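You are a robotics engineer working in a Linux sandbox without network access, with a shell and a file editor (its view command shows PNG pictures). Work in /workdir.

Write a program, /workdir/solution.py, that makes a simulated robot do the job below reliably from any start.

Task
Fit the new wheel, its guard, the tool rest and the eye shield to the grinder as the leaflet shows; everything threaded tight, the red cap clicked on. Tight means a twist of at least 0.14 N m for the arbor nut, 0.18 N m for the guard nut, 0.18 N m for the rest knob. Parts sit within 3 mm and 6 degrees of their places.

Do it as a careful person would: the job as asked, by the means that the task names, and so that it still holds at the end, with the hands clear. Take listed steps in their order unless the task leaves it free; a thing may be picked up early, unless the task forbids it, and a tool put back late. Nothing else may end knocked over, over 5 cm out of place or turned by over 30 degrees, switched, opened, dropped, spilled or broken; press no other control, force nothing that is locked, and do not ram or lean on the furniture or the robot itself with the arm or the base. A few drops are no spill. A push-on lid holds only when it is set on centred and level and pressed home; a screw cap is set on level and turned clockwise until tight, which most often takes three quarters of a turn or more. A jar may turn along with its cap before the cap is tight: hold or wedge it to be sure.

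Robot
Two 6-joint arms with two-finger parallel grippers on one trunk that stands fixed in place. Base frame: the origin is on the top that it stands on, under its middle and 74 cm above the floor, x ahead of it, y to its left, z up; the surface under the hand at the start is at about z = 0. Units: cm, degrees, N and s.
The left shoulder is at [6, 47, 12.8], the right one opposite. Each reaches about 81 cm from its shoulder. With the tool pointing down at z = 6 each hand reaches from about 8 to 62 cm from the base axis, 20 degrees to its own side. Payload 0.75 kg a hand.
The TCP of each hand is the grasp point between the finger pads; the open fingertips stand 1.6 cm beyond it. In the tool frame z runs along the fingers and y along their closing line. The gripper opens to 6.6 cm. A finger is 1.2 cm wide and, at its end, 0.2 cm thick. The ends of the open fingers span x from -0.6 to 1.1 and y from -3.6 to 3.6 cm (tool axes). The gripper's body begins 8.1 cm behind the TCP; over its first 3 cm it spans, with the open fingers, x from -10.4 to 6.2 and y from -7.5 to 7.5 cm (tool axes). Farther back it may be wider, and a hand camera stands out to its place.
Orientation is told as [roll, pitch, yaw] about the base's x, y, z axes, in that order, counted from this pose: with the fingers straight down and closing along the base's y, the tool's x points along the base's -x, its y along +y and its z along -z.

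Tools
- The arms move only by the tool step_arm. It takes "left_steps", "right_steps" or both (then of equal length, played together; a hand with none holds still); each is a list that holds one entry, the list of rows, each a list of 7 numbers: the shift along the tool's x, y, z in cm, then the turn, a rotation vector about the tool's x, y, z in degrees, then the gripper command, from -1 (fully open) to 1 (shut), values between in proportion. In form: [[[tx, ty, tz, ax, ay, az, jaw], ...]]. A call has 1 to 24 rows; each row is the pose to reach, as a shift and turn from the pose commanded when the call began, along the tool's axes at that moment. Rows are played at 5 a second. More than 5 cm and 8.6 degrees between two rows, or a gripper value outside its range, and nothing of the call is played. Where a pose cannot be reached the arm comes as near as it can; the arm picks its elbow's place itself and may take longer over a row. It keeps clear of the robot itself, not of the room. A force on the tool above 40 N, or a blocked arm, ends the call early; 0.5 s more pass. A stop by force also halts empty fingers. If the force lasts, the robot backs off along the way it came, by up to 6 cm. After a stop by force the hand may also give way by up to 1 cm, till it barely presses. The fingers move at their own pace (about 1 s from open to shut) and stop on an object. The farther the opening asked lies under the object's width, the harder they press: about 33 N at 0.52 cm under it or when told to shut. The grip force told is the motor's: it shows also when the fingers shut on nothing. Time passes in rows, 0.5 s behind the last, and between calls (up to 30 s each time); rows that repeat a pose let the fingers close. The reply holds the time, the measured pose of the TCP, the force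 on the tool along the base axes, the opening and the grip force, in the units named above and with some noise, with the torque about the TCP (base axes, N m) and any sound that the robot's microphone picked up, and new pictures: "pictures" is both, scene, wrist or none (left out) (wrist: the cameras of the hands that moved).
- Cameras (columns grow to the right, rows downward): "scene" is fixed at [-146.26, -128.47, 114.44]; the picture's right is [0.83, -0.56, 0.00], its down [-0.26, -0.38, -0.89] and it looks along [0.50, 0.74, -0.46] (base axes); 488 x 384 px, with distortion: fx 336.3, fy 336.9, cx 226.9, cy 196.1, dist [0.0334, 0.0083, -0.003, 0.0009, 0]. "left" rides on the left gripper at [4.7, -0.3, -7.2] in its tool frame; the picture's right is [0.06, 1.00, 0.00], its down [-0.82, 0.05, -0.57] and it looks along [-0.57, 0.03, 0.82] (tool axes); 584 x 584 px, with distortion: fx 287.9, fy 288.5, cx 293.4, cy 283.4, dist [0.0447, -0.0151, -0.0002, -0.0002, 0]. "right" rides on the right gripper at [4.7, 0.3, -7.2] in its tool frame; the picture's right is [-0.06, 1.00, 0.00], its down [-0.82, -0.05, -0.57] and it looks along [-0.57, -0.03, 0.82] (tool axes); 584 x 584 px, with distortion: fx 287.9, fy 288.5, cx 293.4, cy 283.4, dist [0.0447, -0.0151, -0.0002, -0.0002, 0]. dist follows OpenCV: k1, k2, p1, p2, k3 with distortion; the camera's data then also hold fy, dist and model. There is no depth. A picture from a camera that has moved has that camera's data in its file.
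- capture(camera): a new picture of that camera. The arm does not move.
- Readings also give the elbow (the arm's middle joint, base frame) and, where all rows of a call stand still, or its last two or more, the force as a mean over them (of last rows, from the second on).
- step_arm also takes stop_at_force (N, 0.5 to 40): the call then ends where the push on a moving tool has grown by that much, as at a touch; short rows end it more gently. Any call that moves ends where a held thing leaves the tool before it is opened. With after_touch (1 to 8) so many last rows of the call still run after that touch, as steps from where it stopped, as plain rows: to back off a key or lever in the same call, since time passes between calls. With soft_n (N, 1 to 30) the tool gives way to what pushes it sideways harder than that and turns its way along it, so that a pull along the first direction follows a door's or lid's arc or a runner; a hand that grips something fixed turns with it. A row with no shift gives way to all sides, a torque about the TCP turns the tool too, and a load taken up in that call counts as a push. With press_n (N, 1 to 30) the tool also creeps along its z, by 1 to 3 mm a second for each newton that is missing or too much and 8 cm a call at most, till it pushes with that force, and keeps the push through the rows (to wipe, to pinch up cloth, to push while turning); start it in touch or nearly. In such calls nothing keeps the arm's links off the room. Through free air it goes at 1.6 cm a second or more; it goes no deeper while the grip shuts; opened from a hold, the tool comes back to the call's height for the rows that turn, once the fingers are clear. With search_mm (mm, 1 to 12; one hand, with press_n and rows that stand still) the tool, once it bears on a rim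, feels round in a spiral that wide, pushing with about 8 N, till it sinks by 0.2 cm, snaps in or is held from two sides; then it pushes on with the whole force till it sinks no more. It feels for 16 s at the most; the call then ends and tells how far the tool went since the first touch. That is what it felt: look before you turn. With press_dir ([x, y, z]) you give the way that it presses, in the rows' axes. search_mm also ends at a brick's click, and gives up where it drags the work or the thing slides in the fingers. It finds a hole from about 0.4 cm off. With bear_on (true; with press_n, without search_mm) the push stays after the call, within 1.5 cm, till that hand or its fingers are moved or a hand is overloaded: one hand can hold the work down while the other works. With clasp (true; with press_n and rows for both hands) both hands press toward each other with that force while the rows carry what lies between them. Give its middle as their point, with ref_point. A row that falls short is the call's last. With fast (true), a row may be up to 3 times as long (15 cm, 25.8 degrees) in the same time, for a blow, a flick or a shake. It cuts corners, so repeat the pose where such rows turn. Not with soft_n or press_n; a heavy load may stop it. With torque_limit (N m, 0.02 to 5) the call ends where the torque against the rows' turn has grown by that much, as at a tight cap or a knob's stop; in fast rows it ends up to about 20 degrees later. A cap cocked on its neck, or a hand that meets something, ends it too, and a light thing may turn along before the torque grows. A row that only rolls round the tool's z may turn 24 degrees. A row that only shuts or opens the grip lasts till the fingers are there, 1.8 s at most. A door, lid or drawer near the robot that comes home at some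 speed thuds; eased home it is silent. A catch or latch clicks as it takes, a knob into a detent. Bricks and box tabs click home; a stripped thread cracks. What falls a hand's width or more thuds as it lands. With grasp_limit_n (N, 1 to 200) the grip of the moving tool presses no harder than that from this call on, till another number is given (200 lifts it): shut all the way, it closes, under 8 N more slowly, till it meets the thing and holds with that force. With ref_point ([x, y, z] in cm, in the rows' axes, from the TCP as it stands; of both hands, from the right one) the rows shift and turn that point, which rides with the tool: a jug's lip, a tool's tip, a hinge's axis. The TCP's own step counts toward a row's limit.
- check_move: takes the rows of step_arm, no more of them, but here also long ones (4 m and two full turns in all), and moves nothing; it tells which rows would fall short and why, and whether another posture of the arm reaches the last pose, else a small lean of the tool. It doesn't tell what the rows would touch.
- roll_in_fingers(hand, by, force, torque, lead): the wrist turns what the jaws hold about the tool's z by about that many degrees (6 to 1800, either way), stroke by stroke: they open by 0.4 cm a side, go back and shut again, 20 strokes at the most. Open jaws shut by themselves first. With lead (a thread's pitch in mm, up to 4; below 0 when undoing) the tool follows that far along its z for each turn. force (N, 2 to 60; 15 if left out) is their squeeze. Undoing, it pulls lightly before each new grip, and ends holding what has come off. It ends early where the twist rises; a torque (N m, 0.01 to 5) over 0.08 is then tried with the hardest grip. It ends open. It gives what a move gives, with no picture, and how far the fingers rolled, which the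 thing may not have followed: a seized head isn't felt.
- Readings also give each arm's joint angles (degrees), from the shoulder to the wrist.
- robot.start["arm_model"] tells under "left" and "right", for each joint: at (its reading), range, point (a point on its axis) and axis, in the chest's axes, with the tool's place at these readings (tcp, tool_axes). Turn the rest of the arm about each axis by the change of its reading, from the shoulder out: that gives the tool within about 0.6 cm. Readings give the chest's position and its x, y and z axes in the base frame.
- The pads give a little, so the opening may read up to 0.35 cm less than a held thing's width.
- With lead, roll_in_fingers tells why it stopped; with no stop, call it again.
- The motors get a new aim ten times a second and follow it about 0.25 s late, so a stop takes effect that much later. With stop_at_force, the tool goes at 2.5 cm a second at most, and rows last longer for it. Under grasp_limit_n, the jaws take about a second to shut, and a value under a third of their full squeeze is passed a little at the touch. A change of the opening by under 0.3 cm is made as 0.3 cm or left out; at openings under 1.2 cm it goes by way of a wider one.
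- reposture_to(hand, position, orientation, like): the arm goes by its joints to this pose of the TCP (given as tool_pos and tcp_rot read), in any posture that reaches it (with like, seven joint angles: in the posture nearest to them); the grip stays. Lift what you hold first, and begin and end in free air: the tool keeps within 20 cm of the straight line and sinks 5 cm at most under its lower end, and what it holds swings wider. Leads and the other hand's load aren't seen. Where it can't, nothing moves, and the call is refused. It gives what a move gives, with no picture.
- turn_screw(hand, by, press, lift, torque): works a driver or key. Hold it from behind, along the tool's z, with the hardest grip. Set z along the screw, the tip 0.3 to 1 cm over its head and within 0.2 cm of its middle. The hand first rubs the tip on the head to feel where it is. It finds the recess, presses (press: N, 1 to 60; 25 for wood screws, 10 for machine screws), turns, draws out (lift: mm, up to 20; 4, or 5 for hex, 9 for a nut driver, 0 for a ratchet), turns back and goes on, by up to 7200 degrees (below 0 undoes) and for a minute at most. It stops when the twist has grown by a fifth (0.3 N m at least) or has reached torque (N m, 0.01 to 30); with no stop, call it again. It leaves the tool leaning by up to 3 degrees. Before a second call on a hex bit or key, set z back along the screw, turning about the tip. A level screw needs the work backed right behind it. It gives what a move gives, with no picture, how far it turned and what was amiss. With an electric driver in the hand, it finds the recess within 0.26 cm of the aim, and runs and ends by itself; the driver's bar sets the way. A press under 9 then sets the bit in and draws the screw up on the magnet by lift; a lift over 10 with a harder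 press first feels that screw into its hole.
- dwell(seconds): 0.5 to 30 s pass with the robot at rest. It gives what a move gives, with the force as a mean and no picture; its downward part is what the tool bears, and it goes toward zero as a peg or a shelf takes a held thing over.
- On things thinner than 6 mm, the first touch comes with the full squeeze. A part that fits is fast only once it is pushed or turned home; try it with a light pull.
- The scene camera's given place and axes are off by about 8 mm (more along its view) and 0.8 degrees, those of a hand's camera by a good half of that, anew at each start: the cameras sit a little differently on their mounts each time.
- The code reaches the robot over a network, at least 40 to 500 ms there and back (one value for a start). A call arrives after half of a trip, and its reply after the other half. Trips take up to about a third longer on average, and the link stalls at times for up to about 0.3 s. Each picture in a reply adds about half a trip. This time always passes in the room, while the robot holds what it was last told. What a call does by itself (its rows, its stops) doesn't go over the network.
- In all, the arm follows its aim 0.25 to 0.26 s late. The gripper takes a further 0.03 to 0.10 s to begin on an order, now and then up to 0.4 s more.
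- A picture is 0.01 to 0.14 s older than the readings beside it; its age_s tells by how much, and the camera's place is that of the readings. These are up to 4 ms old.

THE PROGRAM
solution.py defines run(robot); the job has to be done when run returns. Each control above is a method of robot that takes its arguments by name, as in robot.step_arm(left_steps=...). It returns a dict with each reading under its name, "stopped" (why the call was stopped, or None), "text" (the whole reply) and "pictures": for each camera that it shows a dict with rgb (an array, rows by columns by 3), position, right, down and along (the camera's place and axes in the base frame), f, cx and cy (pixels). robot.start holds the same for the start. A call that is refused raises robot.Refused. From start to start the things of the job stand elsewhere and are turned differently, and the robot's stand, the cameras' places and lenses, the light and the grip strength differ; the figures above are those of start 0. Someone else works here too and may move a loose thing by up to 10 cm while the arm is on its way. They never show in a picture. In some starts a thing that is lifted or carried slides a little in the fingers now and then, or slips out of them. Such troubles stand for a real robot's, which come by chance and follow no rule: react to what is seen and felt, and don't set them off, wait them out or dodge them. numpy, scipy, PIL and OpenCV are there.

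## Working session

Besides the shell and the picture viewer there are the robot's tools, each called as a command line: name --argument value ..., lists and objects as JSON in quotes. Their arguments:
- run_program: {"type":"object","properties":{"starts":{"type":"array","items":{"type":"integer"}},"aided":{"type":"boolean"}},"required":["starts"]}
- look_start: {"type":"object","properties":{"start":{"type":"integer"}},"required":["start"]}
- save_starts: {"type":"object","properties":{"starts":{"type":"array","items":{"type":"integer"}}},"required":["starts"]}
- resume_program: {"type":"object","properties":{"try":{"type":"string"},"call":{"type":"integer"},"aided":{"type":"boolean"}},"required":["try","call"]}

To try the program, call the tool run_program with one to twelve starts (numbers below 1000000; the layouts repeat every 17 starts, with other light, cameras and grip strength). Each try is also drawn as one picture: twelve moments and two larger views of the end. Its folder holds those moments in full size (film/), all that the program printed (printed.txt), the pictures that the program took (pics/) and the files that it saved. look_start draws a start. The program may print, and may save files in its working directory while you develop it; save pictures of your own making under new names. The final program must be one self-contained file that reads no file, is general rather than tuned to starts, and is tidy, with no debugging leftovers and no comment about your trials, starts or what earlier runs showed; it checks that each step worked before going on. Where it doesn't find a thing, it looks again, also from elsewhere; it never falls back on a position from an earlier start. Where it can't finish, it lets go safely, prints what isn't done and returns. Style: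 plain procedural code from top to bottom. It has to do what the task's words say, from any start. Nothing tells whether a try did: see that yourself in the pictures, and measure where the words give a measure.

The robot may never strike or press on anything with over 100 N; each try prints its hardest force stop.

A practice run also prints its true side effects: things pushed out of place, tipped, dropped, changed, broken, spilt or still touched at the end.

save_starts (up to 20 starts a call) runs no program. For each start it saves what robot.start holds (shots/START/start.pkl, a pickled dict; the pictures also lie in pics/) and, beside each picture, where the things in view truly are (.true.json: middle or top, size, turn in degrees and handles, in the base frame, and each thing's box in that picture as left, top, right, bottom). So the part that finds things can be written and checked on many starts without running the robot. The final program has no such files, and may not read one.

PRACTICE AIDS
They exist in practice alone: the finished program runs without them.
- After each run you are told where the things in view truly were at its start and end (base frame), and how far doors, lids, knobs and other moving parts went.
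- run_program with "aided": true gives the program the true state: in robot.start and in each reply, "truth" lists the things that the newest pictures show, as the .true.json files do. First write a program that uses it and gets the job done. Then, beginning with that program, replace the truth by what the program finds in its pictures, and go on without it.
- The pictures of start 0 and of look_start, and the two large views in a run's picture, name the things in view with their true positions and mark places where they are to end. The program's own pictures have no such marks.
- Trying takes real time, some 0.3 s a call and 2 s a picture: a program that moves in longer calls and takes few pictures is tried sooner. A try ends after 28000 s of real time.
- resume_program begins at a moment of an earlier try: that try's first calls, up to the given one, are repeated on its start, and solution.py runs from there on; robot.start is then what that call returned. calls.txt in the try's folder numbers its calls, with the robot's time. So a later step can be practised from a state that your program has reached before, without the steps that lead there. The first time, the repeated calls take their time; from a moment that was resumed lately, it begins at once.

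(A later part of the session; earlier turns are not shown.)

```bash
cd /workdir && cat src/s6_room.py src/s6b_move.py
```

```text
# ----------------------------------------------------------------------------- what stands where, and room to move

scene = {'grinder': None, 'fixed': list(ROBOT), 'loose': [], 'fitted': [], 'lost': [], 'heard': []}
# For each arm: the motors' angles, the pose commanded and how the joints trail it, the opening read and asked,
# and the part held with its pose in the tool frame and the grasp meant.
arms = {hand: {'q': None, 'command': None, 'unsure': True, 'slack': np.zeros(6), 'droop': np.zeros(6), 'touching': False,
               'trim': np.zeros(6), 'watching': False, 'opening': OPEN, 'asked': OPEN, 'part': None, 'hold': None, 'grasp': None} for hand in HANDS}

# The rail, the hand's camera, the housing across from it and the wrist, as x, y and z ranges in the tool frame.
HAND_BOXES = ((-2.2, 2.2, -7.5, 7.5, -10.8, -8.1), (2., 6.2, -1.5, 1.5, -10.5, -6.7), (-11.2, -2., -2.3, 2.3, -15., -9.8), (-3.2, 3.2, -3.8, 3.8, -23., -10.8))
HAND_CORNERS = np.array([(0., 7.5, -9.), (0., -7.5, -9.), (-11., 0., -11.), (6., 0., -8.)])
FOREARM_SHAPE = model(prism(circle(3.6)[::4], -3., 33., seen=False))


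def finger_points():
    """Points on one finger, each with the room that it needs."""
    points = []
    for z in (1.56, 1.25, .9, .5, 0., -.6, -1.2, -1.8, -2.6, -3.4, -4.3, -5.3, -6.5):
        far, near, inner, outer = [np.interp(-z, -FINGER[:, 0], FINGER[:, k]) for k in range(1, 5)]
        step = .45 if z > -.1 else .8 if z > -2 else 1.2
        xs, ys = np.linspace(far, near, math.ceil((near - far) / step) + 1), np.linspace(inner, outer, math.ceil((outer - inner - .05) / step) + 1)
        points += [(x, y, z, .05 * (1.56 - z)) for x in xs for y in ys if x in (far, near) or y in (inner, outer)]
    return np.array(points)


def box_balls():
    balls = []
    for box in HAND_BOXES:
        axes = [np.linspace(low + 1.2, high - 1.2, math.ceil((high - low - 2.4) / 2.3) + 1) for low, high in np.reshape(box, (3, 2))]
        balls += [(x, y, z, 2.2) for x in axes[0] for y in axes[1] for z in axes[2]]
    return np.array(balls)


FINGER_POINTS, BOX_BALLS = finger_points(), box_balls()


def hand_balls(opening, every=1):
    finger = FINGER_POINTS[::every] + (0., opening / 2, 0., 0.)
    return np.vstack([finger, finger * (1, -1, 1, 1), BOX_BALLS])


def part_balls(kind, hold, count=150):
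    points = SHAPES[kind]['edges'][:, :3]
    points = points[::max(1, len(points) // count)]
    return np.c_[hold[0] + points @ hold[1].T, np.zeros(len(points))]


def hand_shape(opening):
    """A hand as a model in its tool frame."""
    solids = [prism(rectangle(*box[:4]), *box[4:], seen=False) for box in HAND_BOXES]
    for tipward, back in zip(FINGER, FINGER[1:]):
        for side in (-1, 1):
            solids.append(prism(rectangle(back[1], back[2], side * (opening / 2 + tipward[3]), side * (opening / 2 + back[4])), back[0], tipward[0], seen=False))
    return model(*solids)


def limb(start, end):
    way = (end - start) / norm(end - start)
    across = np.cross(way, (.6, .8, .01))
    across /= norm(across)
    return FOREARM_SHAPE, (start, np.c_[across, np.cross(way, across), way])


def arm_things(hand, q=None):
    """An arm with what it holds, as it stands or at the true joint angles q."""
    arm = arms[hand]
    elbow, wrist, tool = arm_points(hand, joints(hand) if q is None else q)
    found = [(hand_shape(arm['opening']), tool), limb(elbow, wrist), limb(SHOULDER[hand], elbow)]
    return found + ([(SHAPES[arm['part']['kind']], compose(tool, arm['hold']))] if arm['part'] else [])


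def other(hand):
    return HANDS[hand == 'left']


def assembly():
    return [(GRINDER, scene['grinder'])] + [(SHAPES[part['kind']], part['pose']) for part in scene['fitted']]


def things(*without):
    """All that stands on the bench, but for the given parts."""
    parts = [part for part in scene['loose'] + scene['fitted'] if all(part is not left_out for left_out in without)]
    return scene['fixed'] + [(SHAPES[part['kind']], part['pose']) for part in parts]


def clearance(balls, poses, obstacles):
    """For each pose of the tool, the least room between its balls and the obstacles or the table."""
    origins, axes = np.array([pose[0] for pose in poses], np.float32), np.array([pose[1] for pose in poses], np.float32)
    points = origins[:, None] + np.float32(balls[:, :3]) @ axes.transpose(0, 2, 1)
    over_table = points[..., 2] + 1.5 * (balls[:, 3] < .1)
    return (np.minimum(distance_to(obstacles, points), over_table) - balls[:, 3]).min(1)


def strain(hand, pose):
    """How awkward a pose is for the arm; infinite where it is out of reach."""
    q = inverse(hand, pose)
    if q is None or q[2] < 33. or q[4] < 10. or abs(q[0]) > 125 or abs(q[3]) > 110:
        return math.inf
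    if (np.abs(q - calibration[hand][:6] - (JOINT_MAX + JOINT_MIN) / 2) > (JOINT_MAX - JOINT_MIN) / 2 - 8).any():
        return math.inf
    from_base = min(math.hypot(x, y) + max(0., z - 8.) for x, y, z in (pose[0] - SHOULDER[hand] + HAND_CORNERS @ pose[1].T).tolist())
    excess = (62. - q[2]) / 22, (25. - q[4]) / 12, (abs(q[3]) - 45) / 45, (q[2] - 150) / 15, (abs(q[5]) - 145) / 15, (16. - from_base) / 2.5
    return sum(max(0., value) ** 2 for value in excess)


def crowding(room):
    return np.where(room > .02, (np.maximum(.9 - room, 0) / .45) ** 2, math.inf)


def forearm_room(hand, postures, obstacles):
    return distance_to(obstacles, np.array([np.linspace(*arm_points(hand, q)[:2], 8) for q in postures])).min(1)


def room_along(hand, path, obstacles):
    """The tool's places along joint angles, and at each the room of the hand with its load and of the forearm's axis."""
    arm = arms[hand]
    postures = np.vstack([np.linspace(start, end, math.ceil(np.abs((end - start) * (1., 1., .8, .4, .4, .25)).max() / 1.5) + 2) for start, end in zip(path, path[1:])])
    poses, balls = [forward(hand, q) for q in postures], hand_balls(max(arm['opening'], arm['asked'] * (arm['part'] is None)), 3)
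    if arm['part']:
        balls = np.vstack([balls, part_balls(arm['part']['kind'], arm['hold'])])
    return np.array([pose[0] for pose in poses]), np.c_[clearance(balls, poses, obstacles), forearm_room(hand, postures, obstacles)]


def raised(hand, q, height):
    """The hand with its turn kept, lifted to a height and drawn in as far as that needs."""
    position, axes = forward(hand, q)
    inward = (SHOULDER[hand] - position) * (1, 1, 0)
    for share in (0., .06, .12, .2, .3):
        pose = np.r_[(position + share * inward)[:2], max(height, position[2])], axes
        if strain(hand, pose) < math.inf:
            return inverse(hand, pose)
    return q


def detour(hand, start, end, is_clear):
    """Grows random paths from both postures till two of them meet. Returns the whole path, or None."""
    chance, trees = np.random.default_rng(0), ([[start]], [[end]])
    for attempt in range(400):
        growing, facing = trees[attempt % 2], trees[1 - attempt % 2]
        aim = start + (end - start) * chance.random() + chance.normal(size=6) * (18., 25., 25., 8., 25., 30.)
        path = min(growing, key=lambda path: norm(path[-1] - aim))
        q = path[-1] + (aim - path[-1]) * min(1., chance.uniform(8., 40.) / norm(aim - path[-1]))
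        if strain(hand, forward(hand, q)) < math.inf and abs(q[5]) < 165 and q[4] > 10 and is_clear([path[-1], q]):
            growing.append(path + [q])
            rest = min(facing, key=lambda path: norm(path[-1] - q))
            if is_clear([q, rest[-1]]):
                return (path + [q] + rest[::-1])[::1 - 2 * (attempt % 2)]
    return None


def route(hand, start, end, obstacles):
    """Joint angles to pass through between two postures, or None. Near them the arm may be as close to things as it is there."""
    ends = [[values[0] for values in room_along(hand, [q, q], obstacles)] for q in (start, end)]

    def is_clear(path, room=.7):
        tips, found = room_along(hand, path, obstacles)
        near_ends = np.min([there - .15 + .25 * np.linalg.norm(tips - tip, axis=1)[:, None] for tip, there in ends], 0)
        return bool((found >= np.minimum((room, 3.9), near_ends)).all())

    routes = [[start, end]]
    for height in (14., 24., 30., 36.):
        first, last = raised(hand, start, height), raised(hand, end, height)
        routes += [[start, last, end], [start, first, end], [start, first, last, end]]
    tucked = [np.array([q[0], -25., 100., 0., 85., q[5]]) for q in (start, end)]
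    for height in (0., 24., 30.):
        routes.append([start, raised(hand, start, height), *tucked, raised(hand, end, height), end])
    for room in (1.7, .9):
        for path in routes:
            if is_clear(path, room):
                return path
    return detour(hand, start, end, is_clear)


# ----------------------------------------------------------------------------- moving the arms

MOST_DROOP = np.array([.2, .8, .8, .5, .6, .3])


def trailing(hand, q):
    """How the soft joints trail their command: by so much under the arm's weight, and by up to so much either way through friction."""
    elbow, wrist, tool = arm_points(hand, q)
    upper, fore, outer = np.diff([SHOULDER[hand], elbow, wrist, tool[0]], axis=0) @ rot_z(q[0])[:, 0]
    return (np.array([0., .65 - .03 * upper - .051 * fore - .018 * outer, -.33, 0., -.007 * outer, 0.]),
            np.array([.13, .38 + .0157 * (upper + fore + outer), .47, .1, .2, .11]))


def resting_command(hand):
    return forward(hand, arms[hand]['q'] + trailing(hand, arms[hand]['q'])[0])


def note(reply):
    scene['heard'] += re.findall('snap|click', str(reply.get('heard')))
    for hand in HANDS:
        if hand + '_joint angles' in reply:
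            arms[hand].update(q=read_joints(reply, hand), opening=float(reply[hand + '_gripper_width']), angles=list(reply[hand + '_joint angles']),
                              force=np.array(reply[hand + '_wrist_force']), torque=np.array(reply[hand + '_ft_torque']))
    return reply


def joints(hand):
    return arms[hand]['q'] + calibration[hand][:6] + arms[hand]['trim']


def tool_pose(hand):
    return forward(hand, joints(hand))


def held_pose(hand):
    return compose(tool_pose(hand), arms[hand]['hold'])


def play(robot, commands, still=0, **options):
    """Sends each hand's commanded poses as rows, in as many calls as that takes."""
    length = max(len(poses) for poses in commands.values()) + still
    for first in range(0, length, 24):
        steps = {}
        for hand, poses in commands.items():
            poses, (origin, axes) = (poses + poses[-1:] * length)[:length][first:first + 24], arms[hand]['command']
            jaw = min(1., max(-1., 1 - 2 * arms[hand]['asked'] / OPEN))
            steps[hand + '_steps'] = [[[*map(float, (pose[0] - origin) @ axes), *map(float, vec_of(axes.T @ pose[1])), jaw] for pose in poses]]
            arms[hand]['command'] = poses[-1]
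        last = first + 24 >= length
        reply = note(robot.step_arm(**steps, **{key: value for key, value in options.items() if last or key != 'pictures'}))
        if 'out of reach' in reply['text']:
            for hand in commands:
                arms[hand]['unsure'] = True
        if reply['stopped']:
            for hand in commands:
                arms[hand].update(command=resting_command(hand), unsure=True, slack=np.zeros(6))
            break
    for hand, arm in arms.items():
        if arm['part'] and (arm['opening'] < arm['grasp']['width'] - .7 or hand in commands and 'left the tool' in (reply['stopped'] or '')):
            lose_part(hand)
    return reply


def lose_part(hand):
    say('LOST', hand, pp(held_pose(hand)))  # DBG
    scene['lost'].append((arms[hand]['part']['kind'], held_pose(hand)[0]))
    arms[hand]['part'] = None


def commands_for(hand, path, touching=False):
    """Commanded poses that take the soft joints along a path of true joint angles.

    Where the last move ended short in free air, that is put down to weight and made up for; not so after
    a move that may have touched something, or the tool would press ever harder on it.
    """
    arm, q = arms[hand], arms[hand]['q']
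    sag, friction = trailing(hand, q)
    lag = inverse(hand, arm['command']) - q - sag
    if not arm['touching']:
        beyond = lag - arm['droop'] - np.where(np.abs(arm['slack']) > .9 * friction, arm['slack'], np.clip(lag - arm['droop'], -friction, friction))
        arm['droop'] = np.clip(arm['droop'] + .45 * beyond, -MOST_DROOP, MOST_DROOP)
    slack, commands = np.clip(lag - arm['droop'], -friction, friction), [arm['command']]
    for goal in np.array(path) - calibration[hand][:6] - arm['trim']:
        sag, friction = trailing(hand, goal)
        slack, q = np.clip(slack + 2.5 * (goal - q), -friction, friction), goal
        pose = forward(hand, q + sag + slack + arm['droop'])
        step = pose_error(pose, commands[-1])
        count = math.ceil(max(norm(step[:3]) / 4.7, norm(step[3:]) / 8.4, 1e-6))
        commands += [moved(pose, -step * (count - 1 - i) / count) for i in range(count)]
    arm.update(slack=slack, touching=touching)
    return commands[1:]


def paced(hand, corners):
    """Joint angles, one a row, through the corners of a route; slow at its two ends."""
    dense = np.vstack([corners[0]] + [np.linspace(a, b, math.ceil(np.abs(b - a).max() / 2) + 2)[1:] for a, b in zip(corners, corners[1:])])
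    steps = np.array([pose_error(forward(hand, b), forward(hand, a)) for a, b in zip(dense, dense[1:])])
    run = np.r_[0, np.cumsum(np.maximum(np.linalg.norm(steps[:, :3], axis=1) / 3.8, np.linalg.norm(steps[:, 3:], axis=1) / 7.8) + 1e-6)]
    count = math.ceil(run[-1] + 2.2)
    pace = np.minimum(1., np.minimum(np.arange(count) + 1.2, count - np.arange(count) - .5) / 2.5)
    return [np.array([np.interp(at, run, column) for column in dense.T]) for at in np.cumsum(pace) / pace.sum() * run[-1]]


def settle_command(robot, hand):
    """Makes the command known exactly again; only in free air."""
    pose = resting_command(hand)
    angles = Rotation.from_matrix(pose[1] @ TOOL_DOWN.T).as_euler('xyz', degrees=True)
    try:
        note(robot.reposture_to(hand=hand, position=pose[0].tolist(), orientation=angles.tolist(), like=arms[hand]['angles']))
        arms[hand].update(command=pose, unsure=False, slack=np.zeros(6), droop=np.zeros(6))
    except robot.Refused:
        say('refused')  # DBG
        arms[hand]['command'] = arms[hand]['command'] or pose


def travel(robot, hand, pose, **options):
    """Takes the tool to a pose by a clear route. Returns the reply, or None where it did not get there."""
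    if arms[hand]['unsure']:
        settle_command(robot, hand)
    goal, arms[hand]['watching'] = inverse(hand, pose), False
    corners = None if goal is None else route(hand, joints(hand), goal, things() + arm_things(other(hand)))
    say('no route', hand, pp(tool_pose(hand)), pp(pose)) if not corners else 0  # DBG
    reply = corners and play(robot, {hand: commands_for(hand, paced(hand, corners))}, **options)
    return reply if reply and not reply['stopped'] else None


def line_of(hand, poses, speed):
    """Joint angles, one a row, that take the tool through poses in straight lines at so many cm a row."""
    path, start = [], tool_pose(hand)
    for pose in poses:
        step = pose_error(pose, start)
        count = math.ceil(max(norm(step[:3]) / speed, norm(step[3:]) / 6., 1e-6))
        path += [inverse(hand, moved(start, step * (i + 1) / count)) for i in range(count)]
        start = pose
    return [q for q in path if q is not None] or [joints(hand)]


def glide(robot, hand, poses, speed, touching=False, **options):
    return play(robot, {hand: commands_for(hand, line_of(hand, poses, speed), touching)}, **options)


def with_jaws(hand, opening, commands=()):
    """Commands that begin with a row in which only the fingers move."""
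    arms[hand]['asked'] = opening
    return {hand: [arms[hand]['command'], *commands]}


def look(robot, hand, reply=None):
    """The hand's view, from the reply where that holds one, else from a new picture."""
    pictures = reply['pictures'] if reply and hand in (reply.get('pictures') or {}) else robot.capture(camera=hand)['pictures']
    return make_view(hand, arms[hand]['q'], arms[hand]['opening'], pictures[hand])
```

```bash
cd /workdir && cat src/s7_plan.py src/s8_survey.py
```

```text
# ----------------------------------------------------------------------------- the job and how its parts are held

SHAFT = (0., 0.)
# In the leaflet's order: the kind, where it goes in the grinder's frame, its height there, and the heights at which it meets something on the way.
STEPS = [('bearing', SHAFT, 11.9, (SHAFT_TIP, 13.8)), ('guard back', SHAFT, PLATE, (STUD_TIP,)), ('collar', SHAFT, 13., (SHAFT_TIP, 13.8)),
         ('flange', SHAFT, 14., (SHAFT_TIP,)), ('bush', SHAFT, 14.8, (SHAFT_TIP,)), ('wheel', SHAFT, 14.8, (SHAFT_TIP, 16.4)),
         ('flange', SHAFT, 16.4, (SHAFT_TIP,)), ('arbor nut', SHAFT, 17.2, (SHAFT_TIP,)), *[('sleeve', stud, 12.9, (STUD_TIP,)) for stud in STUDS],
         ('hood', SHAFT, 12.9, (STUD_TIP, 13.9)), *[('guard nut', stud, 17.7, (STUD_TIP,)) for stud in STUDS],
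         ('tool rest', REST_SCREW, PLATE, (14.1, 13.5)), ('knob', REST_SCREW, 13.3, (14.1,)), ('spark guard', POST, PLATE, (POST_TIP, 18.2)),
         ('eye shield', POST, 13.4, (POST_TIP, 18.2)), ('cap', POST, 18.2, (POST_TIP,))]
# Parts that go over more than one pin, with their holes; threaded parts, with their pitch and the twist asked for (N m).
HOLES = {'guard back': STUDS, 'hood': STUDS, 'tool rest': [(0., 0.), (0., 2.4)]}
THREADS = {'arbor nut': (.18, .14), 'guard nut': (.1, .18), 'knob': (.1, .18)}
# A grip: its middle, the direction of the faces gripped (None: any), their distance, how low the fingers go, and what speaks against it.
GRIPS = {'bearing': [(0., 0., None, 3.5, .3, 0.)], 'guard back': [(0., 0., None, 4.75, .42, 0.)], 'collar': [(0., 0., None, 2.5, .2, 0.)],
         'flange': [(0., 0., None, 4.4, .05, 0.)], 'bush': [(0., 0., None, 2.5, .45, 0.)], 'wheel': [(0., 3.7, 0., 5.1, .95, 0.)],
         'arbor nut': [(0., 0., None, 3., .25, 0.)], 'sleeve': [(0., 0., None, 1.3, 2.8, 0.)], 'hood': [(0., 0., None, 4.4, 4.95, 0.)],
         'guard nut': [(0., 0., None, 2.58, .38, 0.)], 'tool rest': [(.7, 3.985, 0., .47, 3.4, 0.)],
         'knob': [(0., 0., 45., 2.75, 1.2, 0.), (0., 0., None, 2.75, 1.2, 2.)], 'spark guard': [(1.75, -1.75, -45., .28, 2.5, 0.)],
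         'eye shield': [(.15, 0., 0., 1.7, 3.3, 0.), (0., .15, 90., 1.7, 3.3, 0.), (-2.1, -1.76, 40., .3, 3., 1.5)], 'cap': [(0., 0., None, 1.7, .3, 0.)]}
TILTS, FINE_TILTS = (0., 10., 20., 30., 40., 50., -10., -20., -30.), np.arange(-40., 51., 5.)
TURN_STEP, BACK_OFF, EASE, THREAD_GAP = 12., 6., .25, .55
grasp_lists, failed_picks = {}, []


def seat_of(step):
    return compose(scene['grinder'], upright(*step[1], step[2]))


def turns_of(kind):
    repeats = LOOKS[kind][1]
    return np.arange(0., 360., 360. / repeats if repeats else TURN_STEP)


def grasp_pose(grip, azimuth, tilt):
    """The tool's pose in the part's frame. Leaning fingers grip nearer to their lower corner."""
    axes, toward_corner = tool_axes(azimuth, tilt), .28 * np.clip(tilt / 25, -1, 1)
    height = grip[4] + (.52 - abs(toward_corner)) * abs(math.sin(math.radians(tilt)))
    return np.array([grip[0], grip[1], height]) - axes @ (FINGERTIP + (toward_corner, 0., 0.)), axes


def grasps_of(kind, cramped=False):
    """The ways to hold a kind in which the hand stays clear of the part itself; for a cramped place more of them, with less room to spare."""
    if (kind, cramped) not in grasp_lists:
        grasps, repeats = grasp_lists.setdefault((kind, cramped), []), LOOKS[kind][1]
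        for grip in GRIPS[kind]:
            any_side = np.arange(0., 360. / repeats, TURN_STEP) if repeats else np.arange(0., TURN_STEP, 4. if cramped else TURN_STEP)
            for azimuth in any_side if grip[2] is None else (grip[2], grip[2] + 180.):
                for tilt in FINE_TILTS if cramped else TILTS:
                    pose, balls = grasp_pose(grip, azimuth, tilt), hand_balls(min(OPEN, grip[3] + 1.))
                    balls[:, 3] *= balls[:, 2] < 0
                    if clearance(balls, [shifted(pose, 20 * UP)], [(SHAPES[kind], upright(0., 0., 20.))])[0] > -.03:
                        cost = (max(0., abs(tilt) - 10) / 22) ** 2 + .5 * (tilt < 0) + grip[5]
                        grasps.append({'pose': pose, 'width': grip[3], 'tilt': tilt, 'cost': cost, 'leeway': .3 * cramped})
    return grasp_lists[kind, cramped]


def backed(pose, by):
    return shifted(pose, -by * pose[1][:, 2])


def pick_path(tool):
    return [tool, tool, backed(tool, 1.), backed(tool, 2.5), backed(tool, BACK_OFF)]


def lift_path(tool, pose):
    lifted = shifted(tool, (2.2 if .5 < pose[0][2] < 2 else .8) * UP)
    return [lifted, backed(lifted, 2.), backed(lifted, BACK_OFF - 1.)]


def place_path(tool, rise):
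    return [shifted(tool, height * UP) for height in (0., .7, .7 + rise / 3, 2 * rise / 3, rise)] + [backed(tool, 2.), backed(tool, BACK_OFF)]


def rated(hand, kind, pose, grasps, path_of, gaps, obstacles, carried=None):
    """For each grasp its best turn on a part at pose: (cost, the part's pose so turned, opening)."""
    best = [(math.inf, None, None)] * len(grasps)
    for width in {grasp['width'] for grasp in grasps}:
        options = []
        for index, grasp in enumerate(grasps):
            for turn in turns_of(kind) if grasp['width'] == width else ():
                stand = pose[0], pose[1] @ rot_z(turn)
                path = path_of(compose(stand, grasp['pose']))
                cost = strain(hand, path[0])
                cost = cost if cost == math.inf else max(cost, *(strain(hand, tool) for tool in path[3:]))
                if cost < math.inf:
                    cost += sum(4. for side, tool in failed_picks if side == hand and norm(pose_error(tool, path[0]) / (3., 3., 3., 25., 25., 25.)) < 1)
                    options.append((index, stand, path, cost))
        for gap in gaps if options else ():
            opening = min(OPEN, width + 2 * gap)
            rooms = clearance(hand_balls(opening), [tool for option in options for tool in option[2]], obstacles).reshape(len(options), -1) + grasps[0]['leeway']
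            for (index, stand, path, cost), crowded in zip(options, crowding(np.where(rooms[:, 0] > -.12, rooms[:, 1:].min(1), 0.))):
                cost = cost + crowded + 3 * (gaps[0] - gap)
                if (cost < best[index][0] and forearm_room(hand, [inverse(hand, path[0])], obstacles)[0] > 3.9
                        and (carried is None or carried(grasps[index], path[0]))):
                    best[index] = cost, stand, opening
    return best


def picks(hand, kind, pose, grasps, obstacles):
    def carried(grasp, tool):
        return clearance(part_balls(kind, invert(grasp['pose'])), lift_path(tool, pose)[1:], obstacles).min() > .1

    return rated(hand, kind, pose, grasps, pick_path, (.9, .45), obstacles, carried)


def release_pose(step):
    """Where the part is let go: at its seat, or as far down as the fingers can follow it."""
    return shifted(seat_of(step), {'bearing': .4, 'collar': .5, 'wheel': 1.}.get(step[0], 0.) * UP)


def about(centre, tool, angle, drop=0.):
    """The tool's pose turned about an upright pin, and lowered."""
    return centre + rot_z(angle) @ (tool[0] - centre) - drop * UP, rot_z(angle) @ tool[1]


def swing(hand, centre, tool, opening, obstacles):
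    """The angles, anticlockwise and clockwise, up to which the tool can be turned about a pin."""
    angles = np.arange(-168., 169., 6.)
    tools = [about(centre, tool, angle) for angle in angles]
    free = (np.array([strain(hand, pose) for pose in tools]) < 3.5) & (clearance(hand_balls(opening), tools, obstacles) > -.05)
    ends = [6. * np.argmin(np.r_[side, False]) for side in (free[angles > 0], free[angles < 0][::-1])]
    return min(ends[0], max(84., 168. - ends[1])), -min(ends[1], max(84., 168. - ends[0]))


def placings(hand, step, grasps, obstacles):
    """For each grasp its best turn at the grinder. A nut is set on turned back, so that its first stroke is a long one."""
    kind, rise = step[0], max(step[3][0] + 2., 19.6) - release_pose(step)[0][2]
    gap = THREAD_GAP if kind in THREADS else EASE
    found = rated(hand, kind, release_pose(step), grasps, lambda tool: place_path(tool, rise), (gap,), obstacles)
    for index, (cost, stand, opening) in enumerate(found):
        if kind in THREADS and cost < math.inf:
            tool = compose(stand, grasps[index]['pose'])
            first, last = swing(hand, stand[0], tool, opening, obstacles)
            back = max(angle for angle in np.arange(0., .7 * first + 1., 6.) if angle == 0 or strain(hand, about(stand[0], tool, angle, -rise - 1.)) < 3.)
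            found[index] = cost + 250 / (first - last + 5) - 1.4, (stand[0], rot_z(back) @ stand[1]), opening
    return found


def best_move(hand, part, grasps, gives, obstacles):
    """The cheapest way for a hand to take a part with one of the grasps, each of which has its way to give it away."""
    options = sorted(((grasp, give) for grasp, give in zip(grasps, gives) if give[0] < math.inf), key=lambda option: option[0]['cost'] + option[1][0])
    takes = picks(hand, part['kind'], part['pose'], [grasp for grasp, _ in options], obstacles)
    moves = [{'cost': grasp['cost'] + take[0] + give[0], 'hand': hand, 'part': part, 'grasp': grasp, 'stand': take[1], 'opening': take[2], 'to': give[1]}
             for (grasp, give), take in zip(options, takes)]
    return min(moves + [{'cost': math.inf}], key=lambda move: move['cost'])


def free_spots(kind, obstacles):
    """Places between the arms where a part of the kind can be set down; the roomiest and handiest first."""
    radius = np.linalg.norm(SHAPES[kind]['edges'][:, :2], axis=1).max()
    spots = level_grid((12., -36.), (47., 37.), 2., 0.).reshape(-1, 3).astype(float)
    rings = np.vstack([np.c_[circle(reach)[::2], np.full(len(circle(reach)[::2]), height)] for reach in (.1, radius / 2, radius, radius + 3.) for height in (.5, 4., 11.)])
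    room = distance_to(obstacles, spots[:, None] + rings).min(1)
    spots, chosen = spots[room > .3][np.argsort((np.linalg.norm(spots - (24., 0., 0.), axis=1) / 25 - room)[room > .3])], []
    for spot in spots:
        if len(chosen) < 6 and all(norm(spot - before) > 9 for before in chosen):
            chosen.append(spot)
    return chosen


def plan_move(step):
    """The next move toward a step: straight to the grinder if one grasp serves, else to a better place on the table."""
    kind, grasps = step[0], grasps_of(step[0])
    gives = {hand: placings(hand, step, grasps, things()) for hand in HANDS}
    parts = [part for part in scene['loose'] if part['kind'] == kind]
    best = min((best_move(hand, part, grasps, gives[hand], things(part)) for hand in HANDS for part in parts), key=lambda move: move['cost'])
    for cramped, part in ((cramped, part) for cramped in (False, True) for part in parts):
        if best['cost'] < (math.inf if cramped else 5.):
            break
        obstacles, usable = things(part), {}
        for hand in HANDS:
            ways = grasps_of(kind, cramped)
            costs = np.array([way['cost'] + take[0] for way, take in zip(ways, picks(hand, kind, part['pose'], ways, obstacles))])
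            usable[hand] = [ways[index] for index in np.argsort(costs)[:12] if costs[index] < math.inf]
        for spot in free_spots(kind, obstacles) if any(usable.values()) else ():
            for yaw in np.arange(0., 360., 120. if len(grasps) > 100 else 30.) if 0 < LOOKS[kind][1] < 4 else (0.,):
                there = {'kind': kind, 'pose': upright(*spot, yaw)}
                onward = 2.5 + min(best_move(hand, there, grasps, gives[hand], obstacles)['cost'] for hand in HANDS)
                for hand in HANDS if onward < best['cost'] else ():
                    move = best_move(hand, part, usable[hand], picks(hand, kind, there['pose'], usable[hand], obstacles), obstacles)
                    if move['cost'] + onward < best['cost']:
                        best = dict(move, cost=move['cost'] + onward, staged=True)
            if best['cost'] < 6.:
                return best
    return best


# ----------------------------------------------------------------------------- looking the bench over

# Poses of the left hand (place, azimuth, tilt) and its opening; the right hand mirrors them half a round later.
SURVEY = [((44., 22., 27.), -80., 20., OPEN), ((35., 14., 27.), -45., 15., OPEN), ((30., 18., 28.), 10., 10., 0.), ((18., 14., 28.), -70., 5., OPEN),
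          ((14., 22., 28.), 0., 0., OPEN), ((18., 26., 28.), -130., 5., OPEN), ((30., 34., 29.), -75., 10., 0.), ((30., 36., 29.), 55., 10., 3.3),
          ((30., 47., 31.), 0., 0., OPEN), ((20., 66., 28.), 35., -5., OPEN), ((42., 58., 29.), 20., 5., OPEN), ((42., 36., 29.), -10., 0., OPEN)]
PARKED = (24., 44., 31.), -10., 0.
WANTED = [step[0] for step in STEPS] + ['peg board']
# Places that the grinder, the arms' feet or distance may keep from the survey.
CORNERS = [(55., 0.), (6., 22.), (6., -22.), (54., -30.), (54., 30.), (20., -64.), (42., -62.), (26., 48.)]


def sided(hand, place, azimuth, tilt):
    side = 1. if hand == 'left' else -1.
    return np.array(place) * (1., side, 1.), tool_axes(side * azimuth, tilt)


def survey(robot):
    views = []
    for index in range(len(SURVEY)):
        commands = {}
        for hand, stop in (('left', SURVEY[index]), ('right', SURVEY[index - 6])):
            arms[hand]['asked'] = stop[3]
            commands[hand] = commands_for(hand, paced(hand, [joints(hand), inverse(hand, sided(hand, *stop[:3]))]))
            commands[hand] += commands[hand][-1:]
        reply = play(robot, commands, pictures='wrist')
        views += [look(robot, hand, reply) for hand in HANDS]
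    return views


def find_grinder(views):
    masks, found = [clear_pixels(view, ROBOT) for view in views], [(.38, None)]
    for pose in proposals(views, masks, 'grinder', 0., BENCH_LOW + (20., 0.), BENCH_HIGH, 8):
        near = best_views(views, (GRINDER, pose), [], 6)
        found.append(fit_standing(near, 'grinder', pose, [])[::-1])
    return max(found, key=lambda entry: entry[0])[1]


def learn_scene(views):
    """Finds what stands on the bench. Returns whether the grinder is among it."""
    keepviews('survey', views)  # DBG
    learn_table_tone(views)
    scene['grinder'] = find_grinder(views)
    if scene['grinder'] is None:
        return False
    scene['fixed'] = ROBOT + [(GRINDER, scene['grinder'])]
    board = find_leaflet(views, [clear_pixels(view, things()) for view in views], things())
    if board is not None:
        scene['fixed'] += [(LEAFLET, board), (LEAFLET_FOOT, upright(*board[0][:2], 0., yaw_of(board)))]
    scene['loose'] = find_parts(views, WANTED, things())
    return True


def park(robot, hand):
    pose = sided(hand, *PARKED)
    if not arms[hand]['part']:
        arms[hand]['asked'] = OPEN
    return norm(tool_pose(hand)[0] - pose[0]) < 4 or travel(robot, hand, pose) is not None


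def viewpoints(hand, target, tilts, distances):
    """Tool poses within reach from which the hand's camera looks at the target: (strain, azimuth, tilt, distance, pose, the camera's place)."""
    mount = camera_mount(hand, calibration[hand])
    for azimuth, tilt, distance in ((a, t, d) for a in np.arange(-180., 180., 15.) for t in tilts for d in distances):
        axes = tool_axes(azimuth, tilt)
        eye = target - distance * axes @ mount[1][:, 2]
        pose = eye - axes @ mount[0], axes
        if strain(hand, pose) < math.inf:
            yield strain(hand, pose), azimuth, tilt, distance, pose, eye


def look_around(robot, spot, count):
    """Views of the table round a spot from several sides."""
    target, views, taken = np.r_[spot[:2], 1.], [], []
    patch = target + level_grid((-8., -8.), (8.1, 8.1), 4., 0.).reshape(-1, 3)
    options = [(cost / 4 + distance / 30 + tilt / 40 + 3 * hidden_by(things(), patch, eye).mean(), azimuth, hand, pose)
               for hand in HANDS for cost, azimuth, tilt, distance, pose, eye in viewpoints(hand, target, (-10., 5., 20.), (30., 38.))]
    for _, azimuth, hand, pose in sorted(options, key=lambda option: option[0]):
        if len(views) < count and all(abs(wrap(azimuth - before)) > 50 for before in taken) and clearance(hand_balls(OPEN, 3), [pose], things())[0] > 1.7:
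            taken.append(azimuth)
            park(robot, other(hand))
            arms[hand]['asked'] = OPEN
            reply = travel(robot, hand, pose, still=2, pictures='wrist')
            views += [look(robot, hand, reply)] if reply else []
    return views


def search_near(robot, kind, spot):
    """Looks for a part round the spot where it was last. Returns whether it is found."""
    views = look_around(robot, spot, 3)
    found = find_parts(views, [kind], things(), spot[:2] - 18., spot[:2] + 18.)
    say('search', kind, spot, len(views), [(pp(part['pose']), round(part['score'], 2)) for part in found])  # DBG
    keepviews(f'search{len(CALLS)}', views)  # DBG
    scene['loose'] += [dict(part, checked=True) for part in found]
    return bool(found)


def search_bench(robot, kind):
    """Looks the whole bench over again for a part, then closely at what resembles it and into the corners. Returns whether it is found."""
    if not all([park(robot, hand) for hand in HANDS]):
        return False
    views = survey(robot)
    likely = candidates(views, [clear_pixels(view, things()) for view in views], kind, things(), BENCH_LOW, BENCH_HIGH, 12)
    likely = [pose[0] for score, _, pose in sorted(likely, key=lambda entry: -entry[0]) if score > .25 and not overlap(kind, pose, things())]
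    keepviews(f'bench{len(CALLS)}', views)  # DBG
    return any(search_near(robot, kind, np.array(spot)) for spot in likely[:3] + CORNERS)
```

```bash
cd /workdir && cat src/s9_handle.py
```

```text
# ----------------------------------------------------------------------------- picking up and putting down

def close_up(robot, hand, reply, part, pose, reach):
    """Fits the part in the hand's picture. Returns its pose and how well edges and colour agree."""
    view, others = look(robot, hand, reply), things(part)
    pose, agreement = fit_standing([view], part['kind'], pose, others, reach)
    share = tone_share([view], part['kind'], pose, others)
    say('  close', round(agreement, 2), round(share, 2), pp(pose), truth(part['kind'], pose[0]))  # DBG
    shots('pick', [view], None, (SHAPES[part['kind']], pose))  # DBG
    return pose, agreement * min(1., .5 + share / .3)


def grip(robot, hand, part, grasp, pose):
    """Brings the open fingers the last way round the part and shuts them. Returns whether they hold it."""
    arm, tool = arms[hand], compose(pose, grasp['pose'])
    glide(robot, hand, [backed(tool, .7)], .4)
    for _ in range(3):
        glide(robot, hand, [tool], .2, True)
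        miss = tool_pose(hand)[0] - tool[0]
        say('  near', miss, forces(hand))  # DBG
        if norm(miss[:2]) < .25 and miss[2] < .12:
            break
    play(robot, with_jaws(hand, 0.))
    hold = compose(invert(tool_pose(hand)), pose)
    if abs(arm['opening'] + .15 - grasp['width']) < .55:
        arm.update(part=part, grasp=grasp, hold=shifted(hold, (0., (invert(grasp['pose'])[0] - hold[0])[1], 0.)))
    return arm['part'] is not None


def pick_up(robot, move):
    """Looks at the part twice on the way to it, grips it and lifts it. Returns whether it is held."""
    hand, part, grasp, arm = move['hand'], move['part'], move['grasp'], arms[move['hand']]
    arm.update(asked=OPEN, trim=np.zeros(6))
    reply = travel(robot, hand, backed(compose(move['stand'], grasp['pose']), BACK_OFF), still=2, pictures='wrist')
    if not reply:
        failed_picks.append((hand, compose(move['stand'], grasp['pose'])))
        return False
    start = tool_pose(hand)
    pose, score = close_up(robot, hand, reply, part, move['stand'], 1.2)
    there = score > (.2 if part.get('checked') else .36)
    if there:
        arm['asked'] = move['opening']
        reply = glide(robot, hand, [backed(compose(pose, grasp['pose']), 2.2)], .9, still=1, pictures='wrist')
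        pose, second = close_up(robot, hand, reply, part, pose, .4)
        there = second > (.4 if part.get('checked') else .65) * score
    scene['loose'] = [loose for loose in scene['loose'] if loose is not part]
    if there and grip(robot, hand, part, grasp, pose):
        glide(robot, hand, lift_path(tool_pose(hand), pose), .7)
    else:
        scene['lost'].append((part['kind'], pose[0]))
        failed_picks.extend([(hand, compose(pose, grasp['pose']))] * there)
        play(robot, with_jaws(hand, move['opening'], commands_for(hand, line_of(hand, [start], 1.))))
    return arm['part'] is not None


def tool_for(hand, pose):
    return compose(pose, invert(arms[hand]['hold']))


def at_height(pose, height):
    return np.r_[pose[0][:2], height], pose[1]


def height_of(hand):
    return held_pose(hand)[0][2]


def let_go(robot, hand, gap=EASE, **options):
    """Opens the fingers a little and draws the hand back."""
    arm, lifted = arms[hand], shifted(tool_pose(hand), .7 * UP)
    arm['part'] = None
    away = commands_for(hand, line_of(hand, [lifted, backed(lifted, BACK_OFF - 1.)], .7), True)
    return play(robot, with_jaws(hand, min(OPEN, arm['grasp']['width'] + 2 * gap), away), **options)


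def put_down(robot, hand, pose, grasp_at):
    """Sets the held part down on the table, with the tool at a pose in the part's frame. Returns whether it stands there."""
    arm, tool = arms[hand], compose(pose, grasp_at)
    balls = np.vstack([part_balls(arm['part']['kind'], arm['hold']), hand_balls(arm['opening'])])
    tool = shifted(tool, (pose[0][2] - (tool[0] + balls[:, :3] @ tool[1].T)[:, 2].min()) * UP)
    if not travel(robot, hand, shifted(tool, 3. * UP)):
        return False
    glide(robot, hand, [shifted(tool, .8 * UP)], .5)
    for _ in range(3):
        if arm['part'] and tool_pose(hand)[0][2] > tool[0][2] + .05 and arm['force'][2] < 9.:
            glide(robot, hand, [shifted(tool, -.15 * UP)], .2, True)
    if not arm['part']:
        return False
    scene['loose'].append({'kind': arm['part']['kind'], 'pose': (np.r_[held_pose(hand)[0][:2], pose[0][2]], pose[1])})
    let_go(robot, hand)
    return True


def set_aside(robot, hand):
    """Puts the held part on some free place of the table, level if the hand can do that. Returns whether it stands there."""
    arm, kind = arms[hand], arms[hand]['part']['kind']
    park(robot, other(hand))
    for grasp in (dict(arm['grasp'], pose=invert(arm['hold'])), arm['grasp']):
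        for spot in free_spots(kind, things()):
            for yaw in np.arange(0., 360., 30.) if 0 < LOOKS[kind][1] < 4 else (0.,):
                cost, stand, _ = picks(hand, kind, upright(*spot, yaw), [grasp], things())[0]
                if cost < 3. and arm['part'] and put_down(robot, hand, stand, grasp['pose']):
                    return True
    return False


# ----------------------------------------------------------------------------- watching the work

SEEN = .36


def watch_pose(hand, target, worker_poses, part_thing):
    """Where the free hand sees best what the other one does at the target."""
    worker = other(hand)
    bodies = [arm_things(worker, inverse(worker, pose)) for pose in worker_poses]
    shape, (origin, axes) = part_thing
    rim = origin + shape['edges'][::len(shape['edges']) // 40, :3] @ axes.T
    points = np.vstack([rim[~hidden_by([part_thing], rim + (0, 0, .03), rim.mean(0) + 30 * UP)][:30], np.linspace(target - .6 * UP, target + UP, 12)])
    first_sight = (target - compose(worker_poses[0], camera_mount(worker, calibration[worker]))[0])[:2]
    options = [(cost / 3 + (distance / 18) ** 2 + 1.5 * math.cos(math.radians(azimuth - heading(first_sight))) ** 2 + abs(tilt - 30) / 30, pose, eye)
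               for cost, azimuth, tilt, distance, pose, eye in viewpoints(hand, target, (18., 30., 42.), (15., 18., 22., 27., 34.))]
    best = math.inf, None
    for cost, pose, eye in sorted(options, key=lambda option: option[0]):
        if cost < best[0]:
            hidden = behind_fingers({'tool': pose, 'pose': (eye, None), 'opening': OPEN}, points)
            cost += 3 * (hidden | hidden_by(bodies[0][:1] + assembly(), points + .04 * UP, eye)).mean()
            if cost < best[0] and clearance(hand_balls(OPEN, 3), [pose], things() + sum(bodies, []))[0] > 1.7:
                best = cost, pose
    return best[1]


def anchor(view, others):
    """Sets the view's pose right against the grinder and what is fitted to it."""
    top = shifted(scene['grinder'], 15. * UP)
    pose = search(sights_of([view], assembly(), others, 6.), top, step_grid((.3, .1), (.3, .1), (.3, .1)))
    view['pose'] = compose(compose(top, invert(pose)), view['pose'])
    pose, agreement, _ = refine(sights_of([view], assembly(), others), top, [.15, .15, .15, .25, .25, .25], (2.5, 1.5))
    view['pose'] = compose(compose(top, invert(pose)), view['pose'])
    view['tool'] = compose(view['pose'], invert(camera_mount(view['hand'], calibration[view['hand']])))
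    return agreement


def work_views(robot, hand, reply, kind, pose):
    """The working hand's view and, if it watches, the other's; both set right against the grinder."""
    views = [look(robot, hand, reply)] + ([look(robot, other(hand))] if arms[other(hand)]['watching'] else [])
    for view in views:
        anchor(view, [(SHAPES[kind], pose)] + arm_things(other(view['hand']))[:1])
    return views


def fit_at_grinder(views, kind, pose, guesses):
    """Fits a part at the grinder; each guess tells by which steps it may be off, the likeliest first.

    Returns its pose and how well its edges agree.
    """
    shape, bodies, found = SHAPES[kind], [arm_things(other(view['hand']))[:1] for view in views], []

    def sights(at):
        return [(view, *visible_edges(view, [(shape, at)], assembly() + body, 1.5, int(140 + 30 * shape['high'][0]))) for view, body in zip(views, bodies)]

    for rank, ways in enumerate(guesses):
        for start in starting_turns(kind, pose):
            spread = np.vstack([ways, np.r_[0, 0, 0, 9. * UP]]) if kind == 'knob' else ways
            fit = home_in(sights(start), start, spread)
            for reaches in ((3., 2.), (2., 1.5)):
                fit, agreement, _ = refine(sights(fit), fit, spread, reaches, start)
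            if kind == 'knob':
                fit = fit[0], fit[1] @ rot_z(yaw_of(pose) - yaw_of(fit))
            found.append((agreement - .02 * rank, agreement, fit))
    say('   fits', [round(entry[1], 2) for entry in found])  # DBG
    return max(found, key=lambda entry: entry[0])[:0:-1]


def slide_ways(hand, size):
    """The steps by which the held part is likely to be off: a little every way, more where it can slide between the fingers."""
    (origin, _), (position, axes), turns = held_pose(hand), tool_pose(hand), LOOKS[arms[hand]['part']['kind']][1] > 0
    pivot = np.r_[np.radians(np.cross(axes[:, 1], origin - position - axes @ FINGERTIP)), axes[:, 1]]
    slides = [np.r_[.2 * axes[:, 0], 0, 0, 0], np.r_[.15 * axes[:, 2], 0, 0, 0], 3. * pivot, np.r_[0, 0, 0, 2. * turns * UP]]
    return np.vstack([size * np.array(slides), np.diag([.1, .1, .1, .4, .4, 0.])[:5]])


def trim_arm(hand, view):
    """Takes up the arm's remaining error as a view that was set right against the grinder tells it."""
    arms[hand]['trim'][:3] += np.linalg.solve(jacobian(hand, joints(hand))[:3, :3], view['tool'][0] - tool_pose(hand)[0])


def measure_held(robot, hand, reply=None):
    """Corrects the part's hold by what the hands see. Returns how well its edges agree, and by how much the hold was off."""
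    kind = arms[hand]['part']['kind']
    views = work_views(robot, hand, reply, kind, held_pose(hand))
    trim_arm(hand, views[0])
    pose, agreement = fit_at_grinder(views, kind, held_pose(hand), [slide_ways(hand, size) for size in (.15, 1., 2., 4.)])
    change = pose_error(pose, held_pose(hand))
    arms[hand]['hold'] = compose(invert(tool_pose(hand)), pose)
    say('measured', round(agreement, 2), change, pp(pose), truth(kind, pose[0]))  # DBG
    shots('aim', views, hand)  # DBG
    return agreement, norm(change[:3]) + norm(change[3:]) / 12


def inspect(robot, hand, kind, pose, reply=None):
    """Looks for a part near a pose at the grinder. Returns its pose and how well its edges agree."""
    views, turns = work_views(robot, hand, reply, kind, pose), LOOKS[kind][1] > 0
    guesses = [size * np.diag([.03, .03, .15, .7, .7, 1. * turns]) for size in (1., 3., 7.)]
    pose, agreement = fit_at_grinder(views, kind, pose, [np.diag([.025, .025, .2, .2, .2, 0.])] if kind in THREADS else guesses)
    shots('seen', views, None, (SHAPES[kind], pose))  # DBG
    return pose, agreement


# ----------------------------------------------------------------------------- setting a part on its pin

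def bring(robot, hand, step, seat):
    """Carries the held part over its pin and sets the other hand to watch. Returns whether it is there."""
    kind, entry, watcher = step[0], step[3][0], other(hand)
    hover = at_height(seat, max(entry + 2.7, 19.8))
    if not travel(robot, hand, tool_for(hand, hover)) or not arms[hand]['part']:
        return False
    poses = [tool_for(hand, at_height(seat, height)) for height in (entry + .5, hover[0][2], seat[0][2])]
    watch = watch_pose(watcher, at_height(seat, entry)[0], poses + [backed(poses[-1], BACK_OFF)], (SHAPES[kind], at_height(seat, entry + .5)))
    arms[watcher]['watching'] = watch is not None and travel(robot, watcher, watch) is not None
    return arms[hand]['part'] is not None


def badly_held(hand, step, seat):
    """Whether the part has slid so far in the fingers that it had better be gripped anew."""
    off = compose(arms[hand]['grasp']['pose'], arms[hand]['hold'])
    tools = [tool_for(hand, at_height(seat, height)) for height in (step[3][0] + 1.5, seat[0][2])]
    return lean_of(off) > 16. or norm(off[0]) > 1.3 or max(strain(hand, tool) for tool in tools) == math.inf


def aim(robot, hand, step, seat):
    """Holds the part over its pin till both cameras agree with where it is thought to be. Returns whether they do."""
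    for _ in range(4):
        reply = glide(robot, hand, [tool_for(hand, at_height(seat, step[3][0] + 1.4))], .4, still=1, pictures='wrist')
        if not arms[hand]['part']:
            return False
        agreement, change = measure_held(robot, hand, reply)
        say('aim', pp(held_pose(hand), seat), forces(hand))  # DBG
        if badly_held(hand, step, seat):
            return False
        if change < .45 and agreement > SEEN:
            return True
    return False


def sink(robot, hand, seat, height, speed, radius, **options):
    """Lowers the held part to a height while the wrist stirs it a little, so that its holes find their pins."""
    start = height_of(hand)
    count, path = int(np.clip((start - height) / speed + 1, 3, 22)), []
    for row in range(1, count + 1):
        q = inverse(hand, tool_for(hand, at_height(seat, start + (height - start) * row / count)))
        if q is not None:
            size, weight = radius * min(1., row / 5, count - row), np.array([50., 50., 7., 1.5, 1.5, 5.])
            stir = size * np.array([math.cos(.9 * row), math.sin(.9 * row), 0., 0., 0., 4. * math.sin(1.45 * row)])
            system = np.vstack([jacobian(hand, q) * weight[:, None], np.diag([8., 60., 20., 1., 1., 1.])])
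            path.append(q + np.linalg.lstsq(system, np.r_[stir * weight, np.zeros(6)], rcond=None)[0])
    reply = play(robot, {hand: commands_for(hand, path or [joints(hand)], True)}, **options)
    say('  sink', round(height, 2), pp(held_pose(hand), seat), forces(hand))  # DBG
    return reply


def lowest_release(hand, step, seat):
    """How far down the fingers can follow the part and still open."""
    heights = seat[0][2] + np.arange(0., 1.25, .1)
    room = clearance(hand_balls(arms[hand]['grasp']['width'] + 2 * EASE), [tool_for(hand, at_height(seat, height)) for height in heights], things())
    return heights[np.argmax(room > min(-.06, room.max() - .05))]


def highest_hole(kind, pose):
    return max((pose[0] + pose[1] @ (*hole, 0.))[2] for hole in HOLES.get(kind, [(0., 0.)]))


def lower(robot, hand, step, seat, radius):
    """Takes the part down its pin, checking at each narrow place that it has passed. Returns whether it has."""
    arm, kind, floor = arms[hand], step[0], lowest_release(hand, step, seat)
    say('  floor', floor - seat[0][2])  # DBG
    for gate in step[3]:
        if arm['part'] and height_of(hand) > gate + .7:
            sink(robot, hand, seat, gate + .45, .3, 0.)
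        if arm['part']:
            reply = sink(robot, hand, seat, max(gate - .6, floor - .15), .05, radius, still=1, pictures='wrist')
        if arm['part'] and (gate == step[3][0] or LOOKS[kind][1] or height_of(hand) > gate - .4):
            measure_held(robot, hand, reply)
        if not arm['part'] or highest_hole(kind, held_pose(hand)) > max(gate - .22, min(floor + .15, gate - .1)):
            return False
    for _ in range(5):
        height = height_of(hand)
        if arm['part'] and height > floor + .08 and arm['force'][2] < 11.:
            sink(robot, hand, seat, max(height - 2.2, floor + .3) if height > floor + .7 else floor - .1, .22, .04)
    return arm['part'] is not None


def arc(hand, centre, tool, angle, drop):
    """Joint angles, one a row, that turn the tool about an upright pin and lower it meanwhile."""
    shares = np.linspace(0., 1., math.ceil(abs(angle) / 7.4 + .01) + 1)[1:]
    path = [inverse(hand, about(centre, tool, share * angle, share * drop)) for share in shares]
    return [q for q in path if q is not None] or [joints(hand)]
```

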